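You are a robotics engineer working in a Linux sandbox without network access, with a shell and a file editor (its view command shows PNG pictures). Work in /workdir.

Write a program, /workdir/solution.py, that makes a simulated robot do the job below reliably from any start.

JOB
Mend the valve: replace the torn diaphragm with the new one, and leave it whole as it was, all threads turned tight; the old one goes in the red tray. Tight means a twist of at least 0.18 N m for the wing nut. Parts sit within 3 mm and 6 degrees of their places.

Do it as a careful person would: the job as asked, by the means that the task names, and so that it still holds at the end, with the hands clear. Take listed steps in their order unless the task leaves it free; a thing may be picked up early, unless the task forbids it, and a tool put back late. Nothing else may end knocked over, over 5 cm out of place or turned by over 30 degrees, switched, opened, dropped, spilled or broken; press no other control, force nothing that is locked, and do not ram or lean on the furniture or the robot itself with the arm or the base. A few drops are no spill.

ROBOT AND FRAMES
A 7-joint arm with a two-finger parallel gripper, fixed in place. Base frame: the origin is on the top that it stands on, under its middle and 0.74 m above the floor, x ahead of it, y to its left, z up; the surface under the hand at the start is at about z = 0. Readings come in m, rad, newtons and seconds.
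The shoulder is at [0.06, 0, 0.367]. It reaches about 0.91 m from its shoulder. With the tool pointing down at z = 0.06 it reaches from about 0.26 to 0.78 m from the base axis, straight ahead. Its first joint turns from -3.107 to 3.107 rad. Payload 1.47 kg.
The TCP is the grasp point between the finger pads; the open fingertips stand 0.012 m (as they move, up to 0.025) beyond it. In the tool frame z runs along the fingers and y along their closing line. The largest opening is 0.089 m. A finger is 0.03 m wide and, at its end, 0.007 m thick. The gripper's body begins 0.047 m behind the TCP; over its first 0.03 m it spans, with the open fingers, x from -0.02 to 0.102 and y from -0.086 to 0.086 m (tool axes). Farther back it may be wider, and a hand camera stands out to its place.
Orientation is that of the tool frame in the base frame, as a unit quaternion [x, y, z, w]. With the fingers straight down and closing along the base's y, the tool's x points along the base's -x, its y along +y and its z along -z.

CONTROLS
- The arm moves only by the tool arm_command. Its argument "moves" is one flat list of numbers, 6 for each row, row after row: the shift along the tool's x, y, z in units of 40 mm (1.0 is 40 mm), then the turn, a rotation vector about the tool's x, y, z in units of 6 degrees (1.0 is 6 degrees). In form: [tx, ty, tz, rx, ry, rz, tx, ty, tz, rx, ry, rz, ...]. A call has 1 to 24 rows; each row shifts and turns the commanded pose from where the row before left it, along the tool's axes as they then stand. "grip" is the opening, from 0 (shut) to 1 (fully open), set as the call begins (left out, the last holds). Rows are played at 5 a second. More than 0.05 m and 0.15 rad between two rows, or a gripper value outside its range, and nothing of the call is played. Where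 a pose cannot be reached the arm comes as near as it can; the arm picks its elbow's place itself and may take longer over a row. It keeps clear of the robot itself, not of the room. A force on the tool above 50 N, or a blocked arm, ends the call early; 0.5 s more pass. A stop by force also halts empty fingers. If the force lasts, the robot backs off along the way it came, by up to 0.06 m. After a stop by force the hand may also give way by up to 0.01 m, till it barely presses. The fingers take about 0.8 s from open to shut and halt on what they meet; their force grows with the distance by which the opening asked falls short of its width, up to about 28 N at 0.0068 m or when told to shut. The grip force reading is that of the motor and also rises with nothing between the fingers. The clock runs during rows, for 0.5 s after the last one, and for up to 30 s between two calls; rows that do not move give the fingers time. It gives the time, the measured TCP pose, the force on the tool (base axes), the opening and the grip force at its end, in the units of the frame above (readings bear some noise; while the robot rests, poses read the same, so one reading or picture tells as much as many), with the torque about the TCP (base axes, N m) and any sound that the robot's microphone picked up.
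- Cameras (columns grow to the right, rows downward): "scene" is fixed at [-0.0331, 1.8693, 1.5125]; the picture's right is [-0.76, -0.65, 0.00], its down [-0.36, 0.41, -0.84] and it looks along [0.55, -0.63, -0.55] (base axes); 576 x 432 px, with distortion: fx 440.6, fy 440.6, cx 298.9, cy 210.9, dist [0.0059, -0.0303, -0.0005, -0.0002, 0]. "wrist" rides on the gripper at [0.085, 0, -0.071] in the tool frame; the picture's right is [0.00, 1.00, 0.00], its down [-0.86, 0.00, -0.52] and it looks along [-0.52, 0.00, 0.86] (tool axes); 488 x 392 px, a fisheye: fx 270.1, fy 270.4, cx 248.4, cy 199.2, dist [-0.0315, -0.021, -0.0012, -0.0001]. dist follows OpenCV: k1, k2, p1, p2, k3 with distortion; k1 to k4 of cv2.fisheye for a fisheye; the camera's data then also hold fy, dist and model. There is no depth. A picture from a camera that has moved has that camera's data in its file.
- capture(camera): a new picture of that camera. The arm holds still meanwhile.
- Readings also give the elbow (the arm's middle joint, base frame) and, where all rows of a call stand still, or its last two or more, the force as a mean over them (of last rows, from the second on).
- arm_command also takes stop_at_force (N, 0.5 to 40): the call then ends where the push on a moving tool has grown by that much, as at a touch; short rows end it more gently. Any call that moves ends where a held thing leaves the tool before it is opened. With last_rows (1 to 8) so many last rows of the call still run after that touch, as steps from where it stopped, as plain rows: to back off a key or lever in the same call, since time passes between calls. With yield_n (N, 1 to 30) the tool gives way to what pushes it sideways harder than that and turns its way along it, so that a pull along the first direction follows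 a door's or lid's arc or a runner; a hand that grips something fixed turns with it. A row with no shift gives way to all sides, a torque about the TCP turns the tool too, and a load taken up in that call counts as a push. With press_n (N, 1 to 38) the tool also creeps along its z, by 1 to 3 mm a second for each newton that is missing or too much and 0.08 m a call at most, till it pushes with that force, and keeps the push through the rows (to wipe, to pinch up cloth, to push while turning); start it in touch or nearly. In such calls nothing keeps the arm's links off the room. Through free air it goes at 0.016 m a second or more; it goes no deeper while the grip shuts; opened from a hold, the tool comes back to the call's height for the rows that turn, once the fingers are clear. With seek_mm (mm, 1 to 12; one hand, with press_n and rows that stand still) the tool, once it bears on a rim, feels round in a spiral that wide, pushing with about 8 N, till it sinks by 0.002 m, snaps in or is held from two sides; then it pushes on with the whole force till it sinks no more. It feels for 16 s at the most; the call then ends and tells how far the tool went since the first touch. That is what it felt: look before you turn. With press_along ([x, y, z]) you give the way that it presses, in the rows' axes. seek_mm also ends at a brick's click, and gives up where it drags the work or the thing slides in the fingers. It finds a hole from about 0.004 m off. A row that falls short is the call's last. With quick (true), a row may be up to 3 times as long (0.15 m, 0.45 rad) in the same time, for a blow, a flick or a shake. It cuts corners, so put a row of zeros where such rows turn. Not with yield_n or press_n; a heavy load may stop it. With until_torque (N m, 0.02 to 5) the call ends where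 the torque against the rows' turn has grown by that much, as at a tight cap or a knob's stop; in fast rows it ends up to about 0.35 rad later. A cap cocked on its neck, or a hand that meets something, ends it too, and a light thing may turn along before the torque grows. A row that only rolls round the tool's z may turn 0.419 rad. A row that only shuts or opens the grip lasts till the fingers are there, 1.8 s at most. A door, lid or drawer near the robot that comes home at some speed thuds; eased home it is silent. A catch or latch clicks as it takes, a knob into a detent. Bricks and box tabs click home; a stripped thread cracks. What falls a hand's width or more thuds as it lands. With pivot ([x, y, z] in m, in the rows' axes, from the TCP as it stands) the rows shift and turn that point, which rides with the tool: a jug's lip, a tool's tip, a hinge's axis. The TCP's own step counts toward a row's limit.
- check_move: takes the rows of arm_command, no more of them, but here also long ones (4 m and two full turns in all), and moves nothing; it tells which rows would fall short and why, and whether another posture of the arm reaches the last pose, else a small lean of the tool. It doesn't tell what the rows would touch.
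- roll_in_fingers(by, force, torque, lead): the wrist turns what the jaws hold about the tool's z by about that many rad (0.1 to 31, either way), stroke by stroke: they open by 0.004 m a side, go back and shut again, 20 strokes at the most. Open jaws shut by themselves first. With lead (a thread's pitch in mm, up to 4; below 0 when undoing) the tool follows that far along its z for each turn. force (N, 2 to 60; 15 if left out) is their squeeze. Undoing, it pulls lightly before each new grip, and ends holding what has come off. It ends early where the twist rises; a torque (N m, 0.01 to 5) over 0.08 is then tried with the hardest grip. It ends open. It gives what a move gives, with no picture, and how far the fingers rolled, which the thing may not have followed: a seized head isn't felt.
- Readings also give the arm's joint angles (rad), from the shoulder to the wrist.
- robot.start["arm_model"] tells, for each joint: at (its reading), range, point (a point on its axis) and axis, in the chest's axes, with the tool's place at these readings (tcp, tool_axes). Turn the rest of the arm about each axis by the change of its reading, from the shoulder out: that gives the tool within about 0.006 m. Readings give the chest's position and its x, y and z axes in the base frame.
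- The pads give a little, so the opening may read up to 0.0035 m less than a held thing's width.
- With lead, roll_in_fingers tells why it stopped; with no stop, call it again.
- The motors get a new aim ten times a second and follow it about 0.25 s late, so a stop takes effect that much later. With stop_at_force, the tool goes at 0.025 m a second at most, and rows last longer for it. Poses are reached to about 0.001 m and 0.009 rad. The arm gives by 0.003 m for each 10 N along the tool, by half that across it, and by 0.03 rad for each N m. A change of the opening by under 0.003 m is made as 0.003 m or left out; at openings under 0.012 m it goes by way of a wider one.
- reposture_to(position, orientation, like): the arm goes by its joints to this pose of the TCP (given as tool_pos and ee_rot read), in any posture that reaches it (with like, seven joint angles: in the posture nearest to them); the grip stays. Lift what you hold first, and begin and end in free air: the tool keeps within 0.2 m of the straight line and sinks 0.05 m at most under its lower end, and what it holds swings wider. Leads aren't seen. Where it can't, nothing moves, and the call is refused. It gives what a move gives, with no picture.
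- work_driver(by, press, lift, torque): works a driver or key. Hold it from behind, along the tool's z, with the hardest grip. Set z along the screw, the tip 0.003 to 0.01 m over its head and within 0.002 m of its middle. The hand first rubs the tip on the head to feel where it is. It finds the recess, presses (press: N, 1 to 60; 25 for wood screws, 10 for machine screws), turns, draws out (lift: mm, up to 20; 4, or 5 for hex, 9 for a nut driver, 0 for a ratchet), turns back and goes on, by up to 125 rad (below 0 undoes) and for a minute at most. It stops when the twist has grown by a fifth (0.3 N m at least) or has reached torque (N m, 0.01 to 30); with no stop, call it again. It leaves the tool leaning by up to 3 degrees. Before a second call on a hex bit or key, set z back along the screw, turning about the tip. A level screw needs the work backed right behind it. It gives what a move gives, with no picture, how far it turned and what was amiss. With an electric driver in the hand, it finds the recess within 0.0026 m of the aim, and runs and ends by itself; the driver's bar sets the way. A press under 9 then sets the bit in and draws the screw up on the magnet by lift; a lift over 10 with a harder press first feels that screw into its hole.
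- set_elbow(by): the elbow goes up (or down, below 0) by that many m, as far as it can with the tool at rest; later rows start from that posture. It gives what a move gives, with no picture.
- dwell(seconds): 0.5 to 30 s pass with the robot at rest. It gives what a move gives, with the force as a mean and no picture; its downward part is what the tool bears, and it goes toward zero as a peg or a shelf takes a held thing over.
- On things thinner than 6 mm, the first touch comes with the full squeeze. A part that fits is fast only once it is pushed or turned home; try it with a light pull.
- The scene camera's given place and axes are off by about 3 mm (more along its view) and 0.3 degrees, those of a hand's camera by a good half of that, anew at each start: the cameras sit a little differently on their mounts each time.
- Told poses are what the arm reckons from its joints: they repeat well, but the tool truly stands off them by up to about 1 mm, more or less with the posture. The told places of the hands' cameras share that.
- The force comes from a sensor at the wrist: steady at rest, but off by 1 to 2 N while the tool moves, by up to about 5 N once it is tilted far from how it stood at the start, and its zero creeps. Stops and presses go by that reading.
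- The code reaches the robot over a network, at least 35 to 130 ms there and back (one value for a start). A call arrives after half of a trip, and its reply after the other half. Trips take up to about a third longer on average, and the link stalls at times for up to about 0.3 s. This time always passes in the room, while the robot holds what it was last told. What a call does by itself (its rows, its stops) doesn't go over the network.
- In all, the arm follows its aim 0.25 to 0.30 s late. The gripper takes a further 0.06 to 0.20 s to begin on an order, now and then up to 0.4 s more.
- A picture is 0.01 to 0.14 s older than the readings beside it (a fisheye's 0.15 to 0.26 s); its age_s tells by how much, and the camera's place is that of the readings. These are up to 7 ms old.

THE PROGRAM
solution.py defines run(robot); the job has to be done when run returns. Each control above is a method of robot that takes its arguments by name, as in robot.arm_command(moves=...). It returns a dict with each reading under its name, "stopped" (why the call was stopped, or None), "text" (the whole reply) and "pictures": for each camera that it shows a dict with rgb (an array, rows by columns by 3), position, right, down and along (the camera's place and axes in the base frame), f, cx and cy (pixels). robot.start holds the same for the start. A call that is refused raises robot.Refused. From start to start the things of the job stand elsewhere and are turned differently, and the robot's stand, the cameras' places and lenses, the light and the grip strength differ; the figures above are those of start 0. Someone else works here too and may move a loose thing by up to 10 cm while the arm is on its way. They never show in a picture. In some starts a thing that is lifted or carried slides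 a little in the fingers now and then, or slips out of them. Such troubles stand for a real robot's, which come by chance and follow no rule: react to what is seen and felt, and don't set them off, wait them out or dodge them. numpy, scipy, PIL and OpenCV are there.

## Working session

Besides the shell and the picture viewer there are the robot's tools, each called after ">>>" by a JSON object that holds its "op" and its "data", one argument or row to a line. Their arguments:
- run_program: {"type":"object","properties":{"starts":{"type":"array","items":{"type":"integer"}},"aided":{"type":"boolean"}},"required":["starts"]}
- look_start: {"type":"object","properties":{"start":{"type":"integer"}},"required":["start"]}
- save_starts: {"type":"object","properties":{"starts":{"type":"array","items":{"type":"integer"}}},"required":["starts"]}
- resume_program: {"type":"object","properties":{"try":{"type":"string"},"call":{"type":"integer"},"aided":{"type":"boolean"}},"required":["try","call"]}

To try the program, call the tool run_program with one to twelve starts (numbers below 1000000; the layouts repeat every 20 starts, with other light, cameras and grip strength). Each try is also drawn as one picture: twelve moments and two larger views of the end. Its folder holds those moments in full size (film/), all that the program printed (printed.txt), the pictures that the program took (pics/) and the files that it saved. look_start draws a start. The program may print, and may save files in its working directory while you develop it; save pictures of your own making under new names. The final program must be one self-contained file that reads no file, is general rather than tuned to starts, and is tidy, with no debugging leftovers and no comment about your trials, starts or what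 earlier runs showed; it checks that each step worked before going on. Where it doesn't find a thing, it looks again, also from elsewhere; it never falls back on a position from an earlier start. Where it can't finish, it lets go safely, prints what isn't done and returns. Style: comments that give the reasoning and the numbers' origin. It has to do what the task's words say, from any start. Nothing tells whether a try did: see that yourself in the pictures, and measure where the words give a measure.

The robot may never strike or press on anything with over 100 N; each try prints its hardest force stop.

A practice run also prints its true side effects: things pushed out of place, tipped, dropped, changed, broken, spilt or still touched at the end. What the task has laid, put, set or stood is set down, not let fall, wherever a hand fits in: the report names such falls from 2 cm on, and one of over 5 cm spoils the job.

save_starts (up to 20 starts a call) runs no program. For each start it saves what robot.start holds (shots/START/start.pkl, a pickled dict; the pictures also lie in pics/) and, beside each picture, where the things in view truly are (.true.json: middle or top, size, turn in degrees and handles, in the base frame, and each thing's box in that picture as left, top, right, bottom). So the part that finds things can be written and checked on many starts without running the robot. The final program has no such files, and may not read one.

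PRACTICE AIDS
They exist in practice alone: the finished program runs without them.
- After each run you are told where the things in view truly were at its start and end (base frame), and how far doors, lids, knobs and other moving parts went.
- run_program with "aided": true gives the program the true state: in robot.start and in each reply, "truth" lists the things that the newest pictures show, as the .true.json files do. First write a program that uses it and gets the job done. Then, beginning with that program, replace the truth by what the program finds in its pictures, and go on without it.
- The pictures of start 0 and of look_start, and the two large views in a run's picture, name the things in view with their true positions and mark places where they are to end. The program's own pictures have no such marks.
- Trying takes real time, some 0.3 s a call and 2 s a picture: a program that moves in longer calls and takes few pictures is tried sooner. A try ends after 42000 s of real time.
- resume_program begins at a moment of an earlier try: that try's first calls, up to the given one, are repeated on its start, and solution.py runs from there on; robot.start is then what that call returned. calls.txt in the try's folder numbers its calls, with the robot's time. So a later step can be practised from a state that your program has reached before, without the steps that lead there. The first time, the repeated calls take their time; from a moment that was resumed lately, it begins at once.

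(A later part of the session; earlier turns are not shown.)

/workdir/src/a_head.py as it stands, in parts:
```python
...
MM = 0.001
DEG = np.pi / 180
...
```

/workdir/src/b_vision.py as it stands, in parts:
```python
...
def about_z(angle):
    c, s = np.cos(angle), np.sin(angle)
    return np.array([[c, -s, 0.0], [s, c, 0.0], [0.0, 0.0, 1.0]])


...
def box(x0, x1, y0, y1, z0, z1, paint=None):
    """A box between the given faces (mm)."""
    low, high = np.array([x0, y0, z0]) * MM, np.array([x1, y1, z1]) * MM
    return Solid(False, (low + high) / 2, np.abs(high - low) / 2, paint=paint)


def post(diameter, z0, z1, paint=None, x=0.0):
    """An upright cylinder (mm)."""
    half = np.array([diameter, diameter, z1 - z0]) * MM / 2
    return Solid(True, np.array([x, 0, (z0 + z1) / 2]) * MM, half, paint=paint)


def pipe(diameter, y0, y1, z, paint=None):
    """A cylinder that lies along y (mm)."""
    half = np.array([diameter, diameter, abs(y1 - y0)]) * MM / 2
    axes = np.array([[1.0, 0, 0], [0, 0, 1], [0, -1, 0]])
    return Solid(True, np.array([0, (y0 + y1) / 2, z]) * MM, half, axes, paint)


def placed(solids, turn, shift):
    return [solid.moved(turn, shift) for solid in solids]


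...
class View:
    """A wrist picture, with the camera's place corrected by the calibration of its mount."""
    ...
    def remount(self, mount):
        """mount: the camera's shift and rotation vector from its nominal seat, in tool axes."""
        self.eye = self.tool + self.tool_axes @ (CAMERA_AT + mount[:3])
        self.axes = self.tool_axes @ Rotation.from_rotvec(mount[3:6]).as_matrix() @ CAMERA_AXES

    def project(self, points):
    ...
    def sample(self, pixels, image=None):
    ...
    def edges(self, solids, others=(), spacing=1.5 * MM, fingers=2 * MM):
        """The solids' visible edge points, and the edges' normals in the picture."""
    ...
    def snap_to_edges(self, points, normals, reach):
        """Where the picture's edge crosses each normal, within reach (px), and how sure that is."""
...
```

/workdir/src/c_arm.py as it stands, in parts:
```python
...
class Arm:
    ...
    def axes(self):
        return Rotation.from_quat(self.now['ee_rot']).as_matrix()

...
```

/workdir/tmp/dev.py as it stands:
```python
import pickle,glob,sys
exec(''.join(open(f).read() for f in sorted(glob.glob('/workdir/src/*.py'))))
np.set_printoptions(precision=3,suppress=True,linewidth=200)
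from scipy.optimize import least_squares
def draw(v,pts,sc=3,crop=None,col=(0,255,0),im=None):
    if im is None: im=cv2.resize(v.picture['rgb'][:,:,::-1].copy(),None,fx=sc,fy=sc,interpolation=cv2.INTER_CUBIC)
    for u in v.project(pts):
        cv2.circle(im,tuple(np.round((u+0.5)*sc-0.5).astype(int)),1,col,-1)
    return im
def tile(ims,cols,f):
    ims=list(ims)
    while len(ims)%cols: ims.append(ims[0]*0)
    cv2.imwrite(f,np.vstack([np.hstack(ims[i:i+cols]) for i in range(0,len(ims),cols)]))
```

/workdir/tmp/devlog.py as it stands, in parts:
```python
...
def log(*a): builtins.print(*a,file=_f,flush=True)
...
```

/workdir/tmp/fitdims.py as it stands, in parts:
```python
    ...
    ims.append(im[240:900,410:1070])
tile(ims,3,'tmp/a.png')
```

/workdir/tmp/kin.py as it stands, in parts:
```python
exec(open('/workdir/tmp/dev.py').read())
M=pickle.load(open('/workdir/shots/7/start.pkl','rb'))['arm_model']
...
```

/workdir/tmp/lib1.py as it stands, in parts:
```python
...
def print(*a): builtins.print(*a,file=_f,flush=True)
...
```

```bash
cd /workdir && cut -c1-260 runs/016_start7/log.txt; cut -c1-200 runs/016_start14/log.txt | grep -E "every|rep|^\["
```

```text
0 0 0 would fall short: row 2, 3 (row 2: joint 2, 4 at its end (1 is at the shoulder); short by 0.058 m and 0.0 rad; another posture of the arm reaches the last pose)
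0 0 15 every row is in reach
0 45 0 would fall short: row 2, 3 (row 2: joint 2, 4 at its end (1 is at the shoulder); short by 0.058 m and 0.0 rad; another posture of the arm reaches the last pose)
0 45 15 every row is in reach
0 -45 0 would fall short: row 2, 3 (row 2: joint 2, 4 at its end (1 is at the shoulder); short by 0.058 m and 0.0 rad; no clear posture reaches the last pose from here; it does with the tool turned by [-0.122, 0.506, 0.0] rad about the ba
0 -45 15 would fall short: row 3 (row 3: the arm would meet the robot's body; short by 0.03 m and 0.0 rad; no clear posture reaches the last pose from here; it does with the tool turned by [-0.436, 0.262, 0.087] rad about the base axes)
0 -45 22 would fall short: row 3 (row 3: the arm would meet the robot's body; short by 0.031 m and 0.0 rad; no clear posture reaches the last pose from here; it does with the tool turned by [-0.052, 0.244, 0.105] rad about the base axes)
0 -45 30 would fall short: row 3 (row 3: the arm would meet the robot's body; short by 0.034 m and 0.0 rad; no clear posture reaches the last pose from here; it does with the tool turned by [-0.052, 0.227, 0.122] rad about the base axes)
0 -45 38 would fall short: row 3 (row 3: the arm would meet the robot's body; short by 0.037 m and 0.0 rad; no clear posture reaches the last pose from here; it does with the tool turned by [-0.052, 0.209, 0.157] rad about the base axes)
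0 90 0 would fall short: row 2, 3 (row 2: joint 2, 4 at its end (1 is at the shoulder); short by 0.058 m and 0.0 rad; no clear posture reaches the last pose from here; it does with the tool turned by [0.14, 0.227, 0.0] rad about the base
0 90 15 would fall short: row 2, 3 (row 2: joint 4 at its end (1 is at the shoulder); short by 0.035 m and 0.0 rad; no clear posture reaches the last pose from here; it does with the tool turned by [0.14, 0.209, -0.07] rad about the base 
0 90 22 would fall short: row 3 (row 3: the arm would meet the robot's body; short by 0.022 m and 0.0 rad; no clear posture reaches the last pose from here; it does with the tool turned by [0.122, 0.209, -0.105] rad about the base axes)
0 90 30 every row is in reach
0 -90 0 would fall short: row 2, 3 (row 2: joint 2, 4 at its end (1 is at the shoulder); short by 0.058 m and 0.0 rad; no clear posture reaches the last pose from here; it does with the tool turned by [-0.052, 0.262, 0.0] rad about the ba
0 -90 15 would fall short: row 2, 3 (row 2: the arm would meet the robot's body; short by 0.051 m and 0.0 rad; no clear posture reaches the last pose from here; it does with the tool turned by [-0.122, 0.506, 0.087] rad about the base axes
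0 -90 22 would fall short: row 3 (row 3: the arm would meet the robot's body; short by 0.037 m and 0.0 rad; no clear posture reaches the last pose from here; it does with the tool turned by [-0.14, 0.489, 0.14] rad about the base axes)
0 -90 30 would fall short: row 3 (row 3: the arm would meet the robot's body; short by 0.041 m and 0.0 rad; no clear posture reaches the last pose from here)
0 -90 38 would fall short: row 3 (row 3: the arm would meet the robot's body; short by 0.046 m and 0.0 rad; no clear posture reaches the last pose from here)
-0.035 0 0 would fall short: row 2, 3 (row 2: joint 2, 4 at its end (1 is at the shoulder); short by 0.099 m and 0.0 rad; no clear posture reaches the last pose from here; it does with the tool turned by [-0.122, 0.506, 0.0] rad about the ba
-0.035 0 15 would fall short: row 2, 3 (row 2: the arm would meet the robot's body; short by 0.026 m and 0.0 rad; no clear posture reaches the last pose from here; it does with the tool turned by [-0.052, 0.244, 0.052] rad about the base axes
-0.035 0 22 would fall short: row 2, 3 (row 2: the arm would meet the robot's body; short by 0.025 m and 0.0 rad; no clear posture reaches the last pose from here; it does with the tool turned by [-0.209, 0.122, 0.105] rad about the base axes
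-0.035 0 30 would fall short: row 2, 3 (row 2: the arm would meet the robot's body; short by 0.025 m and 0.0 rad; no clear posture reaches the last pose from here; it does with the tool turned by [-0.192, 0.122, 0.122] rad about the base axes
-0.035 0 38 would fall short: row 2, 3 (row 2: the arm would meet the robot's body; short by 0.023 m and 0.0 rad; another posture of the arm reaches the last pose)
-0.035 45 0 would fall short: row 2, 3 (row 2: joint 2, 4 at its end (1 is at the shoulder); short by 0.099 m and 0.0 rad; no clear posture reaches the last pose from here; it does with the tool turned by [-0.052, 0.262, 0.0] rad about the ba
-0.035 45 15 would fall short: row 2, 3 (row 2: the arm would meet the robot's body; short by 0.037 m and 0.0 rad; another posture of the arm reaches the last pose)
-0.035 45 22 would fall short: row 2, 3 (row 2: the arm would meet the robot's body; short by 0.023 m and 0.0 rad; another posture of the arm reaches the last pose)
-0.035 45 30 would fall short: row 2, 3 (row 2: the arm would meet the robot's body; short by 0.022 m and 0.0 rad; another posture of the arm reaches the last pose)
-0.035 45 38 would fall short: row 2, 3 (row 2: the arm would meet the robot's body; short by 0.02 m and 0.0 rad; another posture of the arm reaches the last pose)
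-0.035 -45 0 would fall short: row 2, 3 (row 2: joint 2, 4 at its end (1 is at the shoulder); short by 0.099 m and 0.0 rad; no clear posture reaches the last pose from here)
-0.035 -45 15 would fall short: row 2, 3 (row 2: the arm would meet the robot's body; short by 0.035 m and 0.0 rad; no clear posture reaches the last pose from here)
-0.035 -45 22 would fall short: row 2, 3 (row 2: the arm would meet the robot's body; short by 0.028 m and 0.0 rad; no clear posture reaches the last pose from here)
-0.035 -45 30 would fall short: row 2, 3 (row 2: the arm would meet the robot's body; short by 0.025 m and 0.0 rad; no clear posture reaches the last pose from here)
-0.035 -45 38 would fall short: row 2, 3 (row 2: the arm would meet the robot's body; short by 0.026 m and 0.0 rad; no clear posture reaches the last pose from here)
-0.035 90 0 would fall short: row 2, 3 (row 2: joint 2, 4 at its end (1 is at the shoulder); short by 0.099 m and 0.0 rad; no clear posture reaches the last pose from here)
-0.035 90 15 would fall short: row 2, 3 (row 2: the arm would meet the robot's body; short by 0.084 m and 0.0 rad; no clear posture reaches the last pose from here)
-0.035 90 22 would fall short: row 2, 3 (row 2: the arm would meet the robot's body; short by 0.084 m and 0.0 rad; no clear posture reaches the last pose from here; it does with the tool turned by [0.262, 0.419, -0.192] rad about the base axes
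-0.035 90 30 would fall short: row 2, 3 (row 2: the arm would meet the robot's body; short by 0.081 m and 0.0 rad; no clear posture reaches the last pose from here; it does with the tool turned by [0.244, 0.384, -0.262] rad about the base axes
-0.035 90 38 would fall short: row 2, 3 (row 2: the arm would meet the robot's body; short by 0.077 m and 0.0 rad; no clear posture reaches the last pose from here; it does with the tool turned by [0.209, 0.349, -0.314] rad about the base axes
-0.035 -90 0 would fall short: row 2, 3 (row 2: joint 2, 4 at its end (1 is at the shoulder); short by 0.099 m and 0.0 rad; no clear posture reaches the last pose from here)
-0.035 -90 15 would fall short: row 2, 3 (row 2: joint 2, 4 at its end (1 is at the shoulder); short by 0.091 m and 0.0 rad; no clear posture reaches the last pose from here)
-0.035 -90 22 would fall short: row 2, 3 (row 2: the arm would meet the robot's body; short by 0.08 m and 0.0 rad; no clear posture reaches the last pose from here)
-0.035 -90 30 would fall short: row 2, 3 (row 2: the arm would meet the robot's body; short by 0.08 m and 0.0 rad; no clear posture reaches the last pose from here)
-0.035 -90 38 would fall short: row 2, 3 (row 2: the arm would meet the robot's body; short by 0.046 m and 0.0 rad; no clear posture reaches the last pose from here)
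{'stopped': None, 'text': "would fall short: row 2, 3 (row 2: the arm would meet the robot's body; short by 0.046 m and 0.0 rad; no clear posture reaches the last pose from here)", 'would fall short': "row 2, 3 (row 2: the arm would meet the robot's body; shor
rep t 13.2 p [0.2722, -0.1318, 0.2398] yaw -31.8 F [0.1, 0.0, -0.4] M [0.0, 0.02, -0.01] gap 0.0315 
[0.075, -0.122, -0.585, 2.424, 3.051, -0.824, -3.032]
0 would fall short: row 3 (row 3: joint 3 at its end (1 is at the shoulder); short by 0.017 m and 0.0 rad; another posture of the arm reaches the last pose)
-0.035 would fall short: row 1, 2, 3 (row 1: the arm would meet the robot's body; short by 0.009 m and 0.0 rad; no clear posture reaches the last pose from here; it does with the tool turned by [-0.122, 0.506, 0.0] rad about the base axe
rep t 17.3 p [0.2714, -0.1319, 0.24] yaw -31.9 F [-0.2, 0.1, 0.1] M [-0.03, 0.0, -0.01] gap 0.0315 
[-1.192, -0.859, 0.658, 2.873, 0.555, 1.077, -0.454]
0 would fall short: row 1, 2, 3 (row 1: the arm would meet the robot's body; short by 0.057 m and 0.0 rad; another posture of the arm reaches the last pose)
-0.035 would fall short: row 1, 2, 3 (row 1: the arm would meet the robot's body; short by 0.091 m and 0.0 rad; no clear posture reaches the last pose from here; it does with the tool turned by [-0.122, 0.506, 0.0] rad about the base axe
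rep t 20.2 p [0.2722, -0.1321, 0.2398] yaw -31.8 F [0.2, -0.3, -0.1] M [0.04, 0.04, -0.01] gap 0.0315 
[0.258, -0.972, -0.82, 2.85, -0.712, 1.183, 0.586]
0 would fall short: row 2, 3 (row 2: joint 2, 4 at its end (1 is at the shoulder); short by 0.085 m and 0.0 rad; another posture of the arm reaches the last pose)
-0.035 would fall short: row 1, 2, 3 (row 1: joint 2, 4 at its end (1 is at the shoulder); short by 0.02 m and 0.0 rad; no clear posture reaches the last pose from here; it does with the tool turned by [-0.122, 0.506, 0.0] rad about the 
0 0 0 every row is in reach
0 45 0 every row is in reach
0 -45 30 every row is in reach
0 90 22 every row is in reach
rep t 14.9 p [0.2295, -0.184, 0.2403] yaw -47.5 F [-0.1, -0.2, 0.1] M [0.02, -0.02, -0.02] gap 0.0317 
[-0.112, -0.129, -0.654, 2.423, 3.03, -0.827, -3.0]
0 every row is in reach
rep t 19.0 p [0.2284, -0.1837, 0.2398] yaw -47.5 F [0.1, -0.2, -0.2] M [0.03, 0.03, 0.0] gap 0.0317 
[-1.457, -0.85, 0.653, 2.873, 0.546, 1.073, -0.443]
rep t 21.7 p [0.2294, -0.1843, 0.2398] yaw -47.1 F [0.0, 0.0, 0.1] M [-0.01, 0.01, -0.02] gap 0.0317 
[-0.089, -0.915, -0.754, 2.861, -0.644, 1.127, 0.522]
```

```bash
cd /workdir
cat > tmp/fitdims2.py <<'E'
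exec(open('tmp/dev.py').read())
D=dict(px=75,py=55,pz=14,bd=43.8,bz=45,ax=54.3,ay=11.8,az0=14,az1=21,pd=11.5,sd=4.6,sx=43,td=14.6,ty=-50.2,tz=28.6,kd=26.2,ky=49.1,kz=29,bnd=42,cd=34,cz=105,capd=24,capz=118,bx=55,by=17,bz1=75)
def model(d):
    m=[box(-d['px'],d['px'],-d['py'],d['py'],0,d['pz']),post(d['bd'],d['pz'],d['bz']),box(-d['ax'],d['ax'],-d['ay'],d['ay'],d['az0'],d['az1']),
       pipe(d['td'],-15,d['ty'],d['tz']),pipe(d['kd'],15,d['ky'],d['kz'])]
    for s in(-1,1): m+=[post(d['pd'],d['az1'],69,x=s*d['sx'])]
    m+=[post(d['bnd'],45,69),box(-d['bx'],d['bx'],-d['by'],d['by'],69,d['bz1']),post(d['cd'],75,d['cz']),post(d['capd'],106,d['capz'])]
    occ=[box(29,57,-2,2,79,91),box(-57,-29,-2,2,79,91),post(12,75,86,x=43),post(12,75,86,x=-43),box(-9,9,-28,0,78,100)]
    return m,occ
keys=[k for k in D if k not in('az0','sd')]
starts=[7,14,13,3,0,16]; views=[]; x=[]
for si,s in enumerate(starts):
    for k in range(9):
        d=pickle.load(open('runs/015_start%d/k%d.pkl'%(s,k),'rb')); views.append((View(d['pic'],d['gap'],np.zeros(6)),si))
    b=[t for t in d['truth'] if 'body' in t['name']][0]; x+= [*b['centre'][:2],b['yaw']*DEG,0,0,0,0,0,0]
n0=len(x); x=np.r_[x,[D[k] for k in keys]]; x0=x.copy()
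def build(x,si):
    d=dict(D); d.update(zip(keys,x[n0:])); m,occ=model(d); p=x[si*9:]; R=about_z(p[2]); t=np.r_[p[:2],0]
    return placed(m,R,t),placed(occ,R,t)
for it,reach in enumerate([7,6,5,4,3,3,2,2,2]):
    obs=[]
    for v,si in views:
        v.remount(x[si*9+3:si*9+9]); m,occ=build(x,si)
        for i,s in enumerate(m):
            P,N,seen=v.edges([s],[o for j,o in enumerate(m) if j!=i]+occ,2.5*MM)
            if not len(P): continue
            q,w=v.snap_to_edges(P,N,reach)
            obs.append((v,si,i,(P-s.middle)@s.axes/s.half,N,q,w))
    def res(x):
        out=[];last=None
        for v,si,i,loc,N,q,w in obs:
            if v is not last: v.remount(x[si*9+3:si*9+9]); m,_=build(x,si); last=v
            s=m[i]; P=(loc*s.half)@s.axes.T+s.middle
            out.append(((v.project(P)-q)*N).sum(1)*np.sqrt(w))
        return np.concatenate(out)
    sc=np.r_[np.tile(np.r_[1e-3,1e-3,1e-2,[1e-3]*3,[2e-3]*3],6),np.ones(len(keys))]
    r=res(x); J=np.column_stack([(res(x+np.eye(len(x))[k]*sc[k]*0.01)-r)/0.01 for k in range(len(x))])
    dx=np.zeros(len(x)); pr=np.r_[np.tile(np.r_[0,0,0,[1.]*6],6),[.3]*len(keys)]
    for _ in range(5):
        e=r+J@dx; w=1/(1+(e/(0.25*reach))**2)
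        dx=np.linalg.solve(J.T@(J*w[:,None])+np.diag(pr)+1e-6*np.eye(len(x)),-J.T@(w*r)-pr*(x-x0)/sc)
    x=x+dx*sc; print(it,len(r),np.median(abs(r)).round(3))
for si in range(6): print(starts[si],(x-x0)[si*9:si*9+2]*1e3,np.degrees((x-x0)[si*9+2]).round(2),x[si*9+3:si*9+9]*1e3)
print({k:round(float(v),1) for k,v in zip(keys,x[n0:])})
ims=[]
for k in [27,28,29,31,34,35]:
    v,si=views[k]; v.remount(x[si*9+3:si*9+9]); m,occ=build(x,si); P,N,_=v.edges(m,occ,2*MM)
    ims.append(draw(v,P)[40:760,410:1070])
tile(ims,3,'tmp/a.png')
E
time python3 tmp/fitdims2.py
```

```text
0 30079 0.999
1 29149 0.481
2 29129 0.452
3 29069 0.434
4 29549 0.42
5 29625 0.415
6 29637 0.394
7 29664 0.39
8 29661 0.39
7 [0.268 0.077] 0.16 [ 0.825 -0.405 -0.641 -3.619 -5.222 -0.064]
14 [-0.659  0.451] -0.63 [ 0.734  0.952 -2.78  -0.264 -0.712  2.065]
13 [-0.187  0.53 ] 0.12 [ 0.406 -0.302  0.544 -3.606 -1.442 -2.9  ]
3 [ 0.961 -0.487] 0.09 [ 0.981  0.518  1.718  1.9   -3.706  4.872]
0 [ 0.58  -0.442] -0.38 [ 0.033 -0.246 -0.375 -3.064  0.002 12.699]
16 [ 0.819 -0.234] -0.44 [-0.183  0.536  0.751 -4.055 -6.328 -3.519]
{'px': 75.2, 'py': 55.1, 'pz': 13.2, 'bd': 42.0, 'bz': 44.7, 'ax': 53.1, 'ay': 9.6, 'az1': 24.1, 'pd': 10.4, 'sx': 43.7, 'td': 14.8, 'ty': -50.2, 'tz': 27.2, 'kd': 25.8, 'ky': 49.3, 'kz': 29.1, 'bnd': 41.7, 'cd': 33.7, 'cz': 102.8, 'capd': 24.2, 'capz': 117.2, 'bx': 55.2, 'by': 17.1, 'bz1': 74.4}
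real	0m30.337s
user	0m31.380s
sys	0m0.387s
```

View /workdir/tmp/a.png

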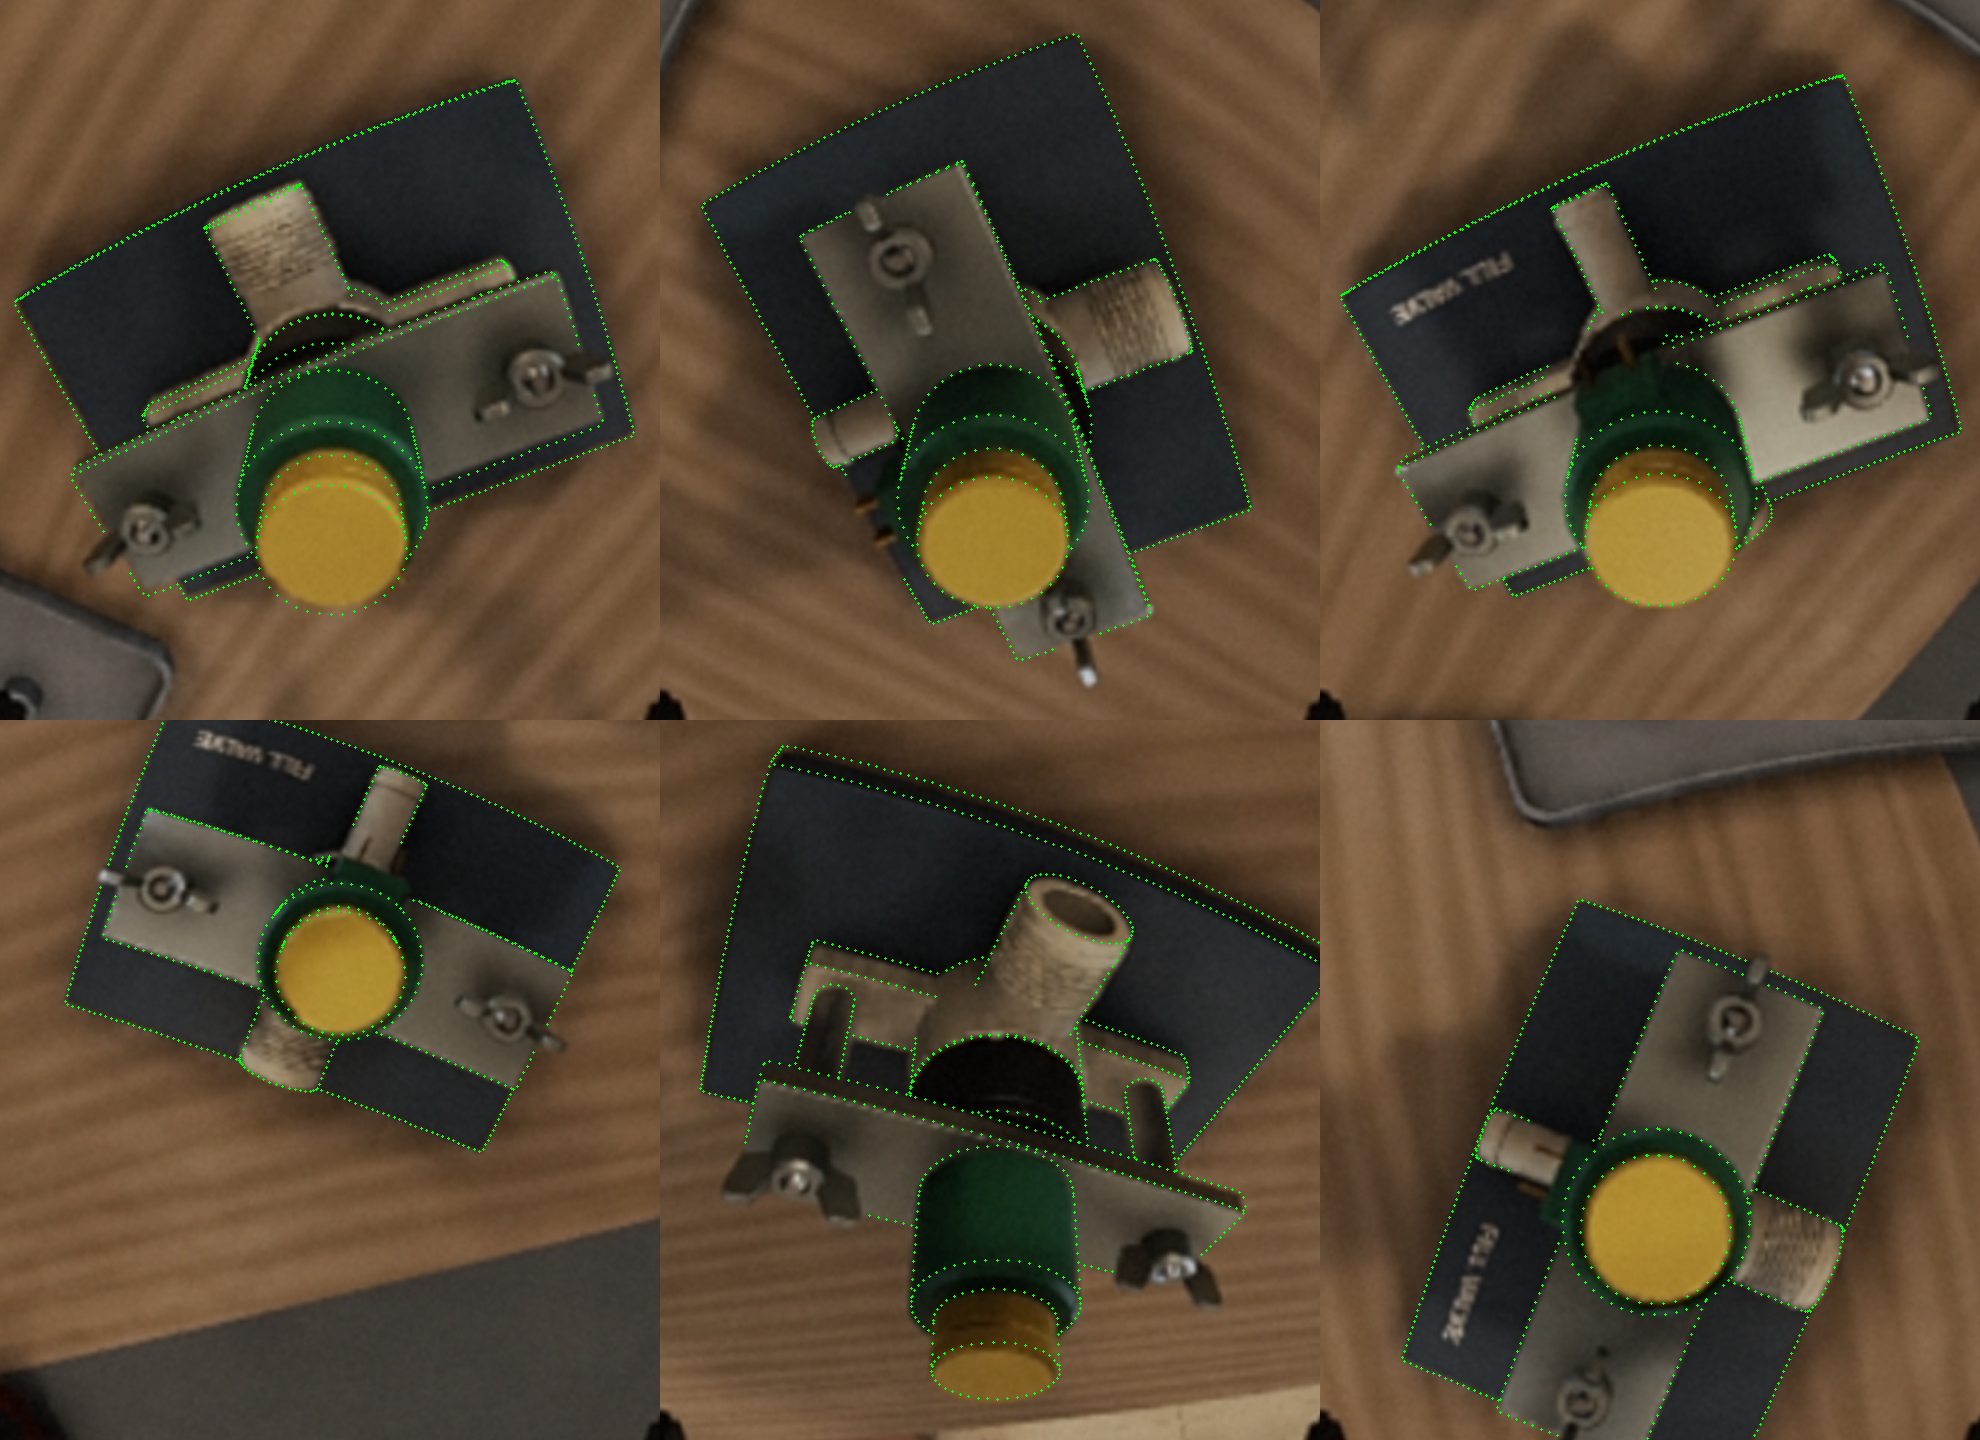

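```bash
cd /workdir && cat >> tmp/fitdims2.py <<'E'
for v,si in views:
    v.remount(x[si*9+3:si*9+9]); m,occ=build(x,si); P,N,_=v.edges(m,occ,2*MM); t=np.zeros(3)
    for reach in [4,3,2,2]:
        q,w=v.snap_to_edges(P+t,N,reach)
        f=lambda t:((v.project(P+t)-q)*N).sum(1)*np.sqrt(w)
        s=least_squares(lambda u:f(u*1e-3),t*1e3,loss='cauchy',f_scale=.25*reach); t=s.x*1e-3
    print(starts[si],v.tool_axes.T@t*1e3,np.median(abs(s.fun)).round(2),v.picture['age_s'])
E
python3 tmp/fitdims2.py | tail -54
```

```text
7 [ 0.022 -0.261 -0.042] 0.26 0.187
7 [ 0.157  0.228 -0.317] 0.26 0.163
7 [ 0.044 -0.053  0.537] 0.32 0.167
7 [ 0.165  0.229 -0.738] 0.29 0.18
7 [-0.659 -0.239  0.378] 0.26 0.185
7 [ 0.2   -0.185  0.026] 0.27 0.165
7 [0.983 0.586 0.426] 0.3 0.178
7 [-0.212  0.251  0.227] 0.32 0.16
7 [ 0.247 -0.547 -0.124] 0.3 0.182
14 [ 0.316 -0.021 -0.295] 0.26 0.174
14 [-0.195  0.101  0.061] 0.31 0.185
14 [-0.259 -0.139  0.217] 0.29 0.162
14 [-0.203  0.084 -0.404] 0.27 0.163
14 [0.097 0.423 0.052] 0.22 0.163
14 [-0.433 -0.513  0.533] 0.29 0.183
14 [-0.053 -0.028 -0.481] 0.25 0.161
14 [0.062 0.019 0.588] 0.4 0.17
14 [0.244 0.09  0.198] 0.24 0.159
13 [ 0.86  -0.27  -0.375] 0.31 0.221
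13 [ 0.376  0.387 -0.345] 0.38 0.225
13 [ 0.249  0.197 -0.555] 0.36 0.206
13 [-0.004 -0.003 -0.082] 0.37 0.216
13 [ 0.821  0.688 -0.124] 0.25 0.216
13 [-0.24  -0.2    0.257] 0.31 0.217
13 [ 0.288  0.001 -0.442] 0.25 0.228
13 [-0.611 -0.185 -0.272] 0.28 0.219
13 [ 0.143 -0.206 -0.459] 0.24 0.21
3 [1.201 0.133 0.479] 0.24 0.178
3 [ 0.215 -0.099 -0.267] 0.26 0.177
3 [-0.549 -0.162  0.215] 0.28 0.176
3 [ 0.289  0.208 -0.076] 0.22 0.174
3 [ 0.069 -0.105  0.268] 0.22 0.201
3 [0.23  0.099 0.171] 0.21 0.177
3 [ 0.103 -0.37   0.435] 0.21 0.175
3 [-0.881 -0.23   0.534] 0.41 0.177
3 [-0.154  0.19   0.463] 0.2 0.181
0 [-0.21   0.115  0.03 ] 0.29 0.232
0 [ 0.036  0.089 -0.182] 0.32 0.23
0 [ 0.35  -0.727 -0.076] 0.33 0.228
0 [-0.073  0.036  0.154] 0.28 0.227
0 [-0.191 -0.603  0.146] 0.3 0.249
0 [ 0.261  0.287 -0.247] 0.28 0.22
0 [-0.322 -0.15  -0.645] 0.3 0.251
0 [ 0.506 -0.249 -0.305] 0.39 0.244
0 [-0.25   0.544  0.521] 0.2 0.241
16 [-0.114 -0.08  -0.733] 0.28 0.181
16 [-0.248  0.155  0.565] 0.3 0.209
16 [-0.28  -0.383  0.323] 0.28 0.181
16 [ 0.03   0.168 -0.65 ] 0.24 0.193
16 [-0.569  0.129  0.441] 0.29 0.204
16 [ 0.209 -0.313  0.244] 0.27 0.209
16 [ 0.196  0.421 -0.046] 0.22 0.191
16 [ 0.389  0.161 -0.354] 0.42 0.19
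16 [ 0.246 -0.121  0.109] 0.23 0.184
```

```bash
cd /workdir && cat > tmp/col.py <<'E'
exec(open('tmp/dev.py').read())
ims=[]
for s in [7,14,13,3,0,16]:
    d=pickle.load(open('runs/015_start%d/s0.pkl'%s,'rb')); v=View(d['pic'],d['gap'],np.zeros(6))
    T={t['name']:t for t in d['truth']}
    b=T['fill valve body']; R=about_z(b['yaw']*DEG); c=np.r_[b['centre'][:2],0]
    def col(P): return np.median(v.sample(v.project(np.array(P,float))),0)
    plate=col([c+R@[x*MM,y*MM,.014] for x in(-65,-55,55,65) for y in (-48,-40,40,48)])
    wood=col([[x,y,0] for x in np.arange(.3,.6,.01) for y in np.arange(.08,.15,.01)])
    L=T['valve leaflet']['centre'] if 'valve leaflet' in T else [.5,-.45]
    mat=col([[L[0]-.1+x,L[1]+.13,0] for x in np.arange(0,.05,.01)])
    red=col([np.r_[T['red tray']['centre'][:2],0]+[.04,.03,0.004]]); cap=col([c+[0,0,.118]]); wh=col([np.r_[T['new diaphragm']['centre'][:2],0]+[.035,0,0.004]]); hub=col([np.r_[T['new diaphragm']['centre'][:2],0.02]+about_z(a)@[.006,0,0] for a in range(6)])
    f=lambda c:(np.log(c+6)-np.log(wood+6)).round(2)
    print(s,'wood',wood.round(),'plate',f(plate),'mat',f(mat),'red',f(red),'cap',f(cap),'white',f(wh),'hub',f(hub))
    l=np.log(v.rgb+6)-np.log(wood+6)
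    ims.append(np.clip((l[...,2]-l[...,0])*150+30,0,255).astype(np.uint8))
tile(ims,3,'tmp/a.png')
E
python3 tmp/col.py
```

```text
Traceback (most recent call last):
  File "/workdir/tmp/col.py", line 12, in <module>
    red=col([np.r_[T['red tray']['centre'][:2],0]+[.04,.03,0.004]]); cap=col([c+[0,0,.118]]); wh=col([np.r_[T['new diaphragm']['centre'][:2],0]+[.035,0,0.004]]); hub=col([np.r_[T['new diaphragm']['centre'][:2],0.02]+about_z(a)@[.006,0,0] for a in range(6)])
                   ~^^^^^^^^^^^^
KeyError: 'red tray'
```

View /workdir/tmp/a.png

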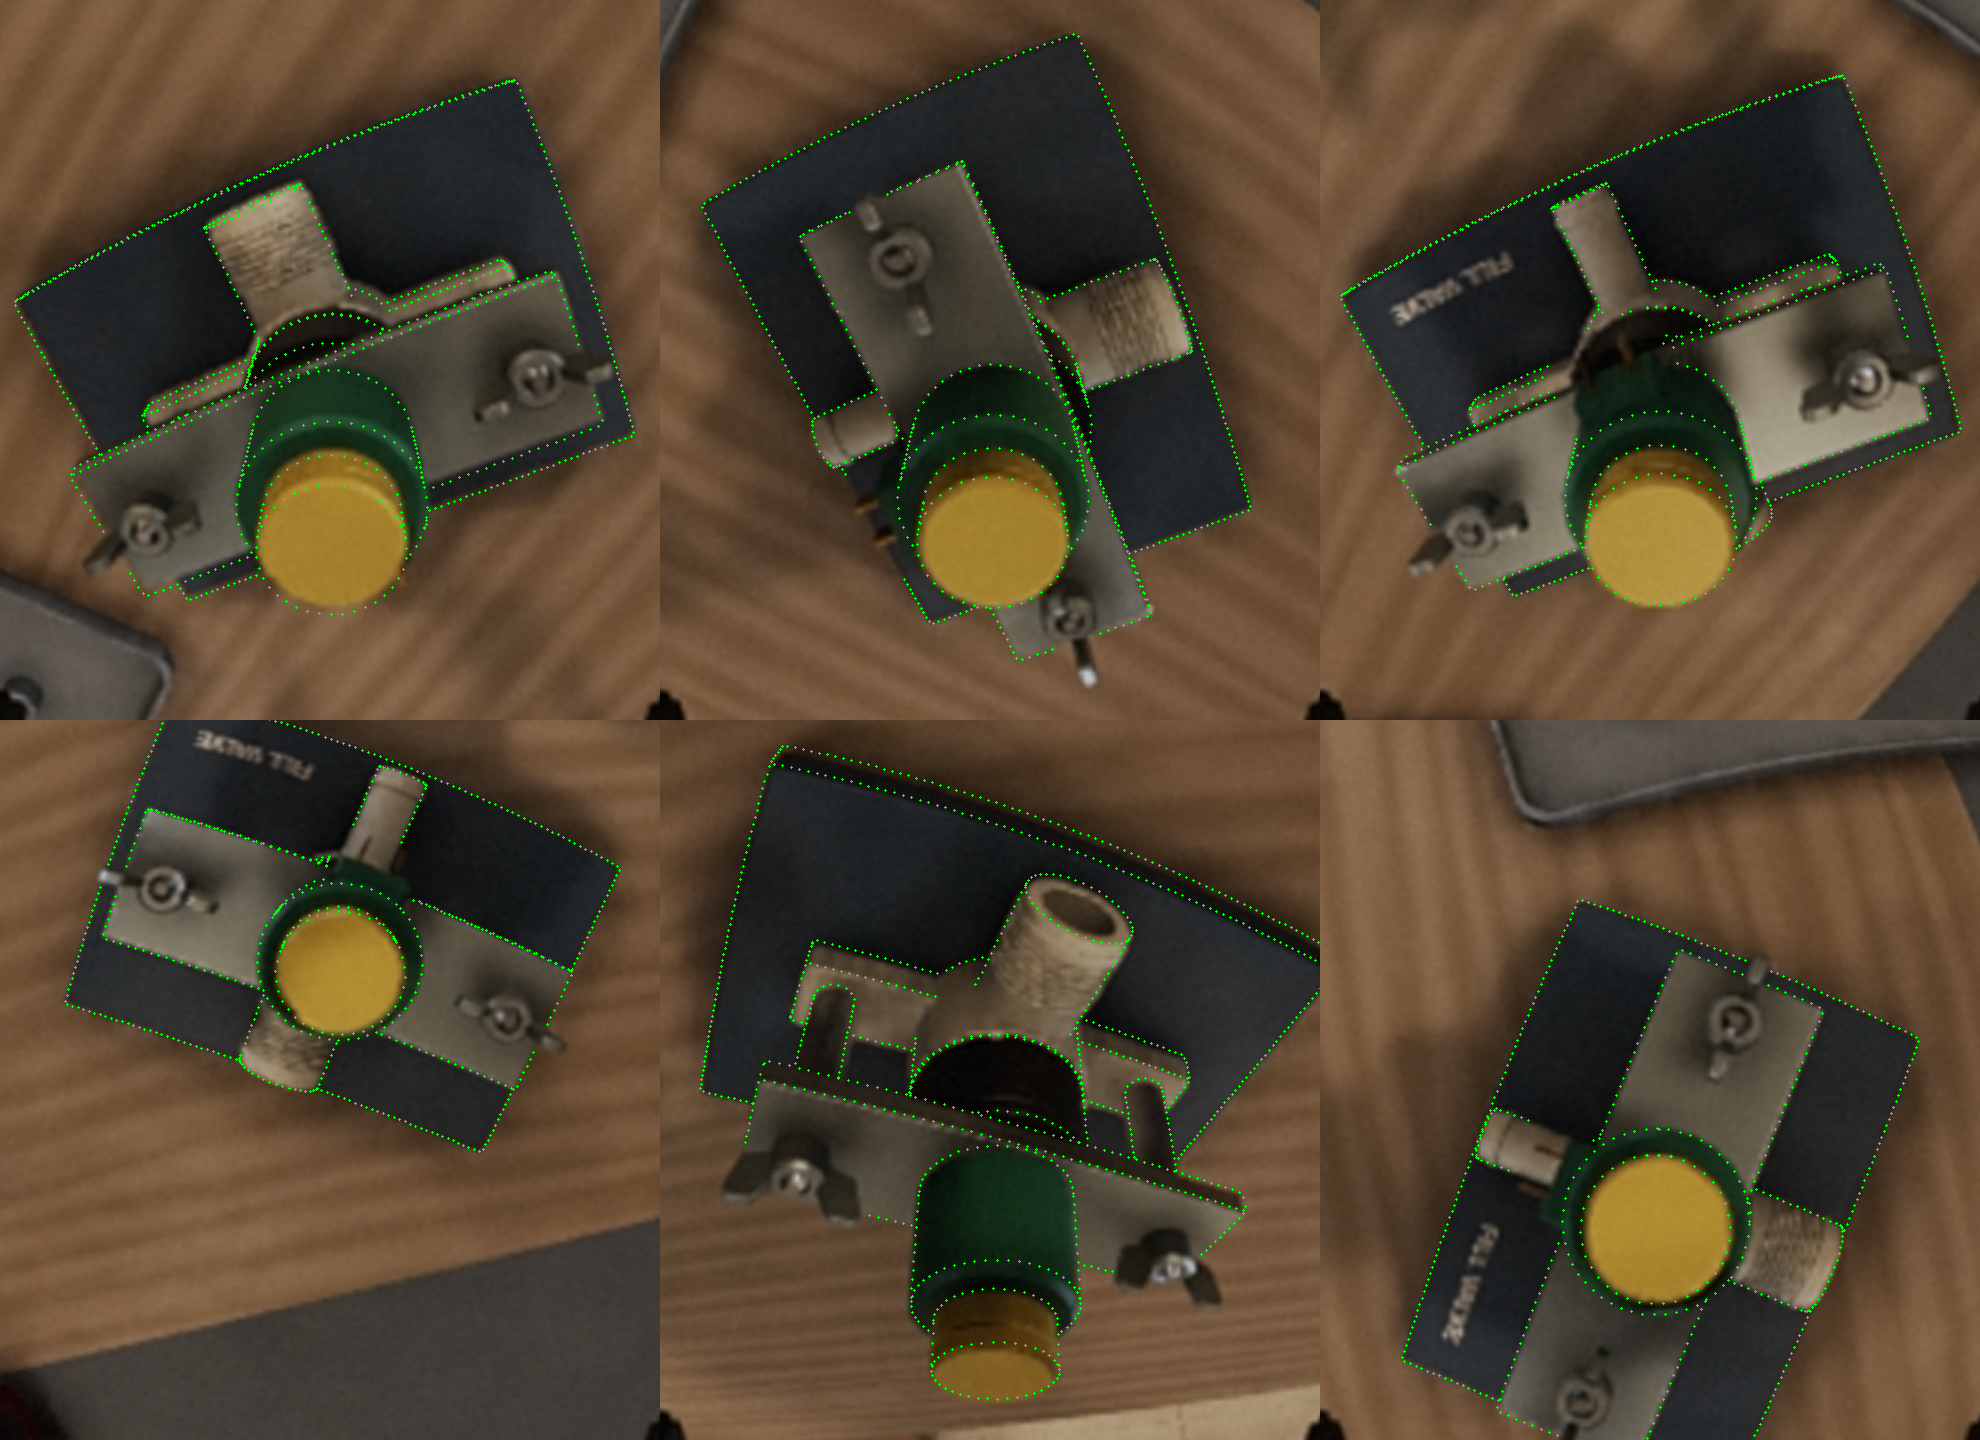

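```bash
cd /workdir && sed -i "s/    T={t\['name'\]:t for t in d\['truth'\]}/    T={t['name']:t for f in glob.glob('runs\/015_start%d\/*.pkl'%s) for t in pickle.load(open(f,'rb'))['truth']}/" tmp/col.py && python3 tmp/col.py
```

```text
7 wood [132.  99.  76.] plate [-0.99 -0.71 -0.34] mat [-0.66 -0.47 -0.23] red [-0.17 -0.93 -0.87] cap [ 0.31  0.31 -0.42] white [0.21 0.34 0.48] hub [-0.63 -0.44 -0.11]
14 wood [140. 110.  85.] plate [-0.56 -0.31 -0.02] mat [-0.52 -0.32 -0.04] red [ 0.02 -0.72 -0.58] cap [0.41 0.49 0.06] white [0.33 0.5  0.69] hub [-0.52 -0.27  0.14]
13 wood [169. 123.  88.] plate [-0.69 -0.42 -0.1 ] mat [-0.47 -0.27 -0.02] red [ 0.04 -0.59 -0.44] cap [ 0.33  0.45 -0.04] white [0.31 0.52 0.74] hub [-0.64 -0.36  0.08]
3 wood [129.  97.  68.] plate [-0.97 -0.64 -0.29] mat [-0.59 -0.38 -0.12] red [-0.09 -0.82 -0.73] cap [ 0.35  0.43 -0.16] white [0.29 0.48 0.66] hub [-0.57 -0.33  0.05]
0 wood [169. 137.  98.] plate [-1.1  -0.76 -0.37] mat [-0.58 -0.42 -0.17] red [-0.1  -0.86 -0.72] cap [ 0.23  0.31 -0.27] white [0.25 0.42 0.66] hub [-0.64 -0.35  0.14]
16 wood [139. 105.  79.] plate [-0.56 -0.33 -0.04] mat [-0.54 -0.35 -0.09] red [ 0.03 -0.67 -0.54] cap [0.43 0.55 0.27] white [0.34 0.52 0.7 ] hub [0.01 0.21 0.49]
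```

```bash
cd /workdir && cat > tmp/z.py <<'E'
exec(open('tmp/dev.py').read())
ims=[]
for s in [3,0,16]:
  for k in [7,1,2]:
    d=pickle.load(open('runs/015_start%d/k%d.pkl'%(s,k),'rb')); v=View(d['pic'],d['gap'],np.zeros(6))
    for t in d['truth']:
        if t['name']=='wing nut':
            u=v.project(np.array(t['centre'])).astype(int)
            ims.append(cv2.resize(cv2.getRectSubPix(d['pic']['rgb'][:,:,::-1].copy(),(64,64),(float(u[0]),float(u[1]))),None,fx=5,fy=5,interpolation=cv2.INTER_CUBIC))
tile(ims,6,'tmp/a.png')
E
python3 tmp/z.py
```

```text
(no output)
```

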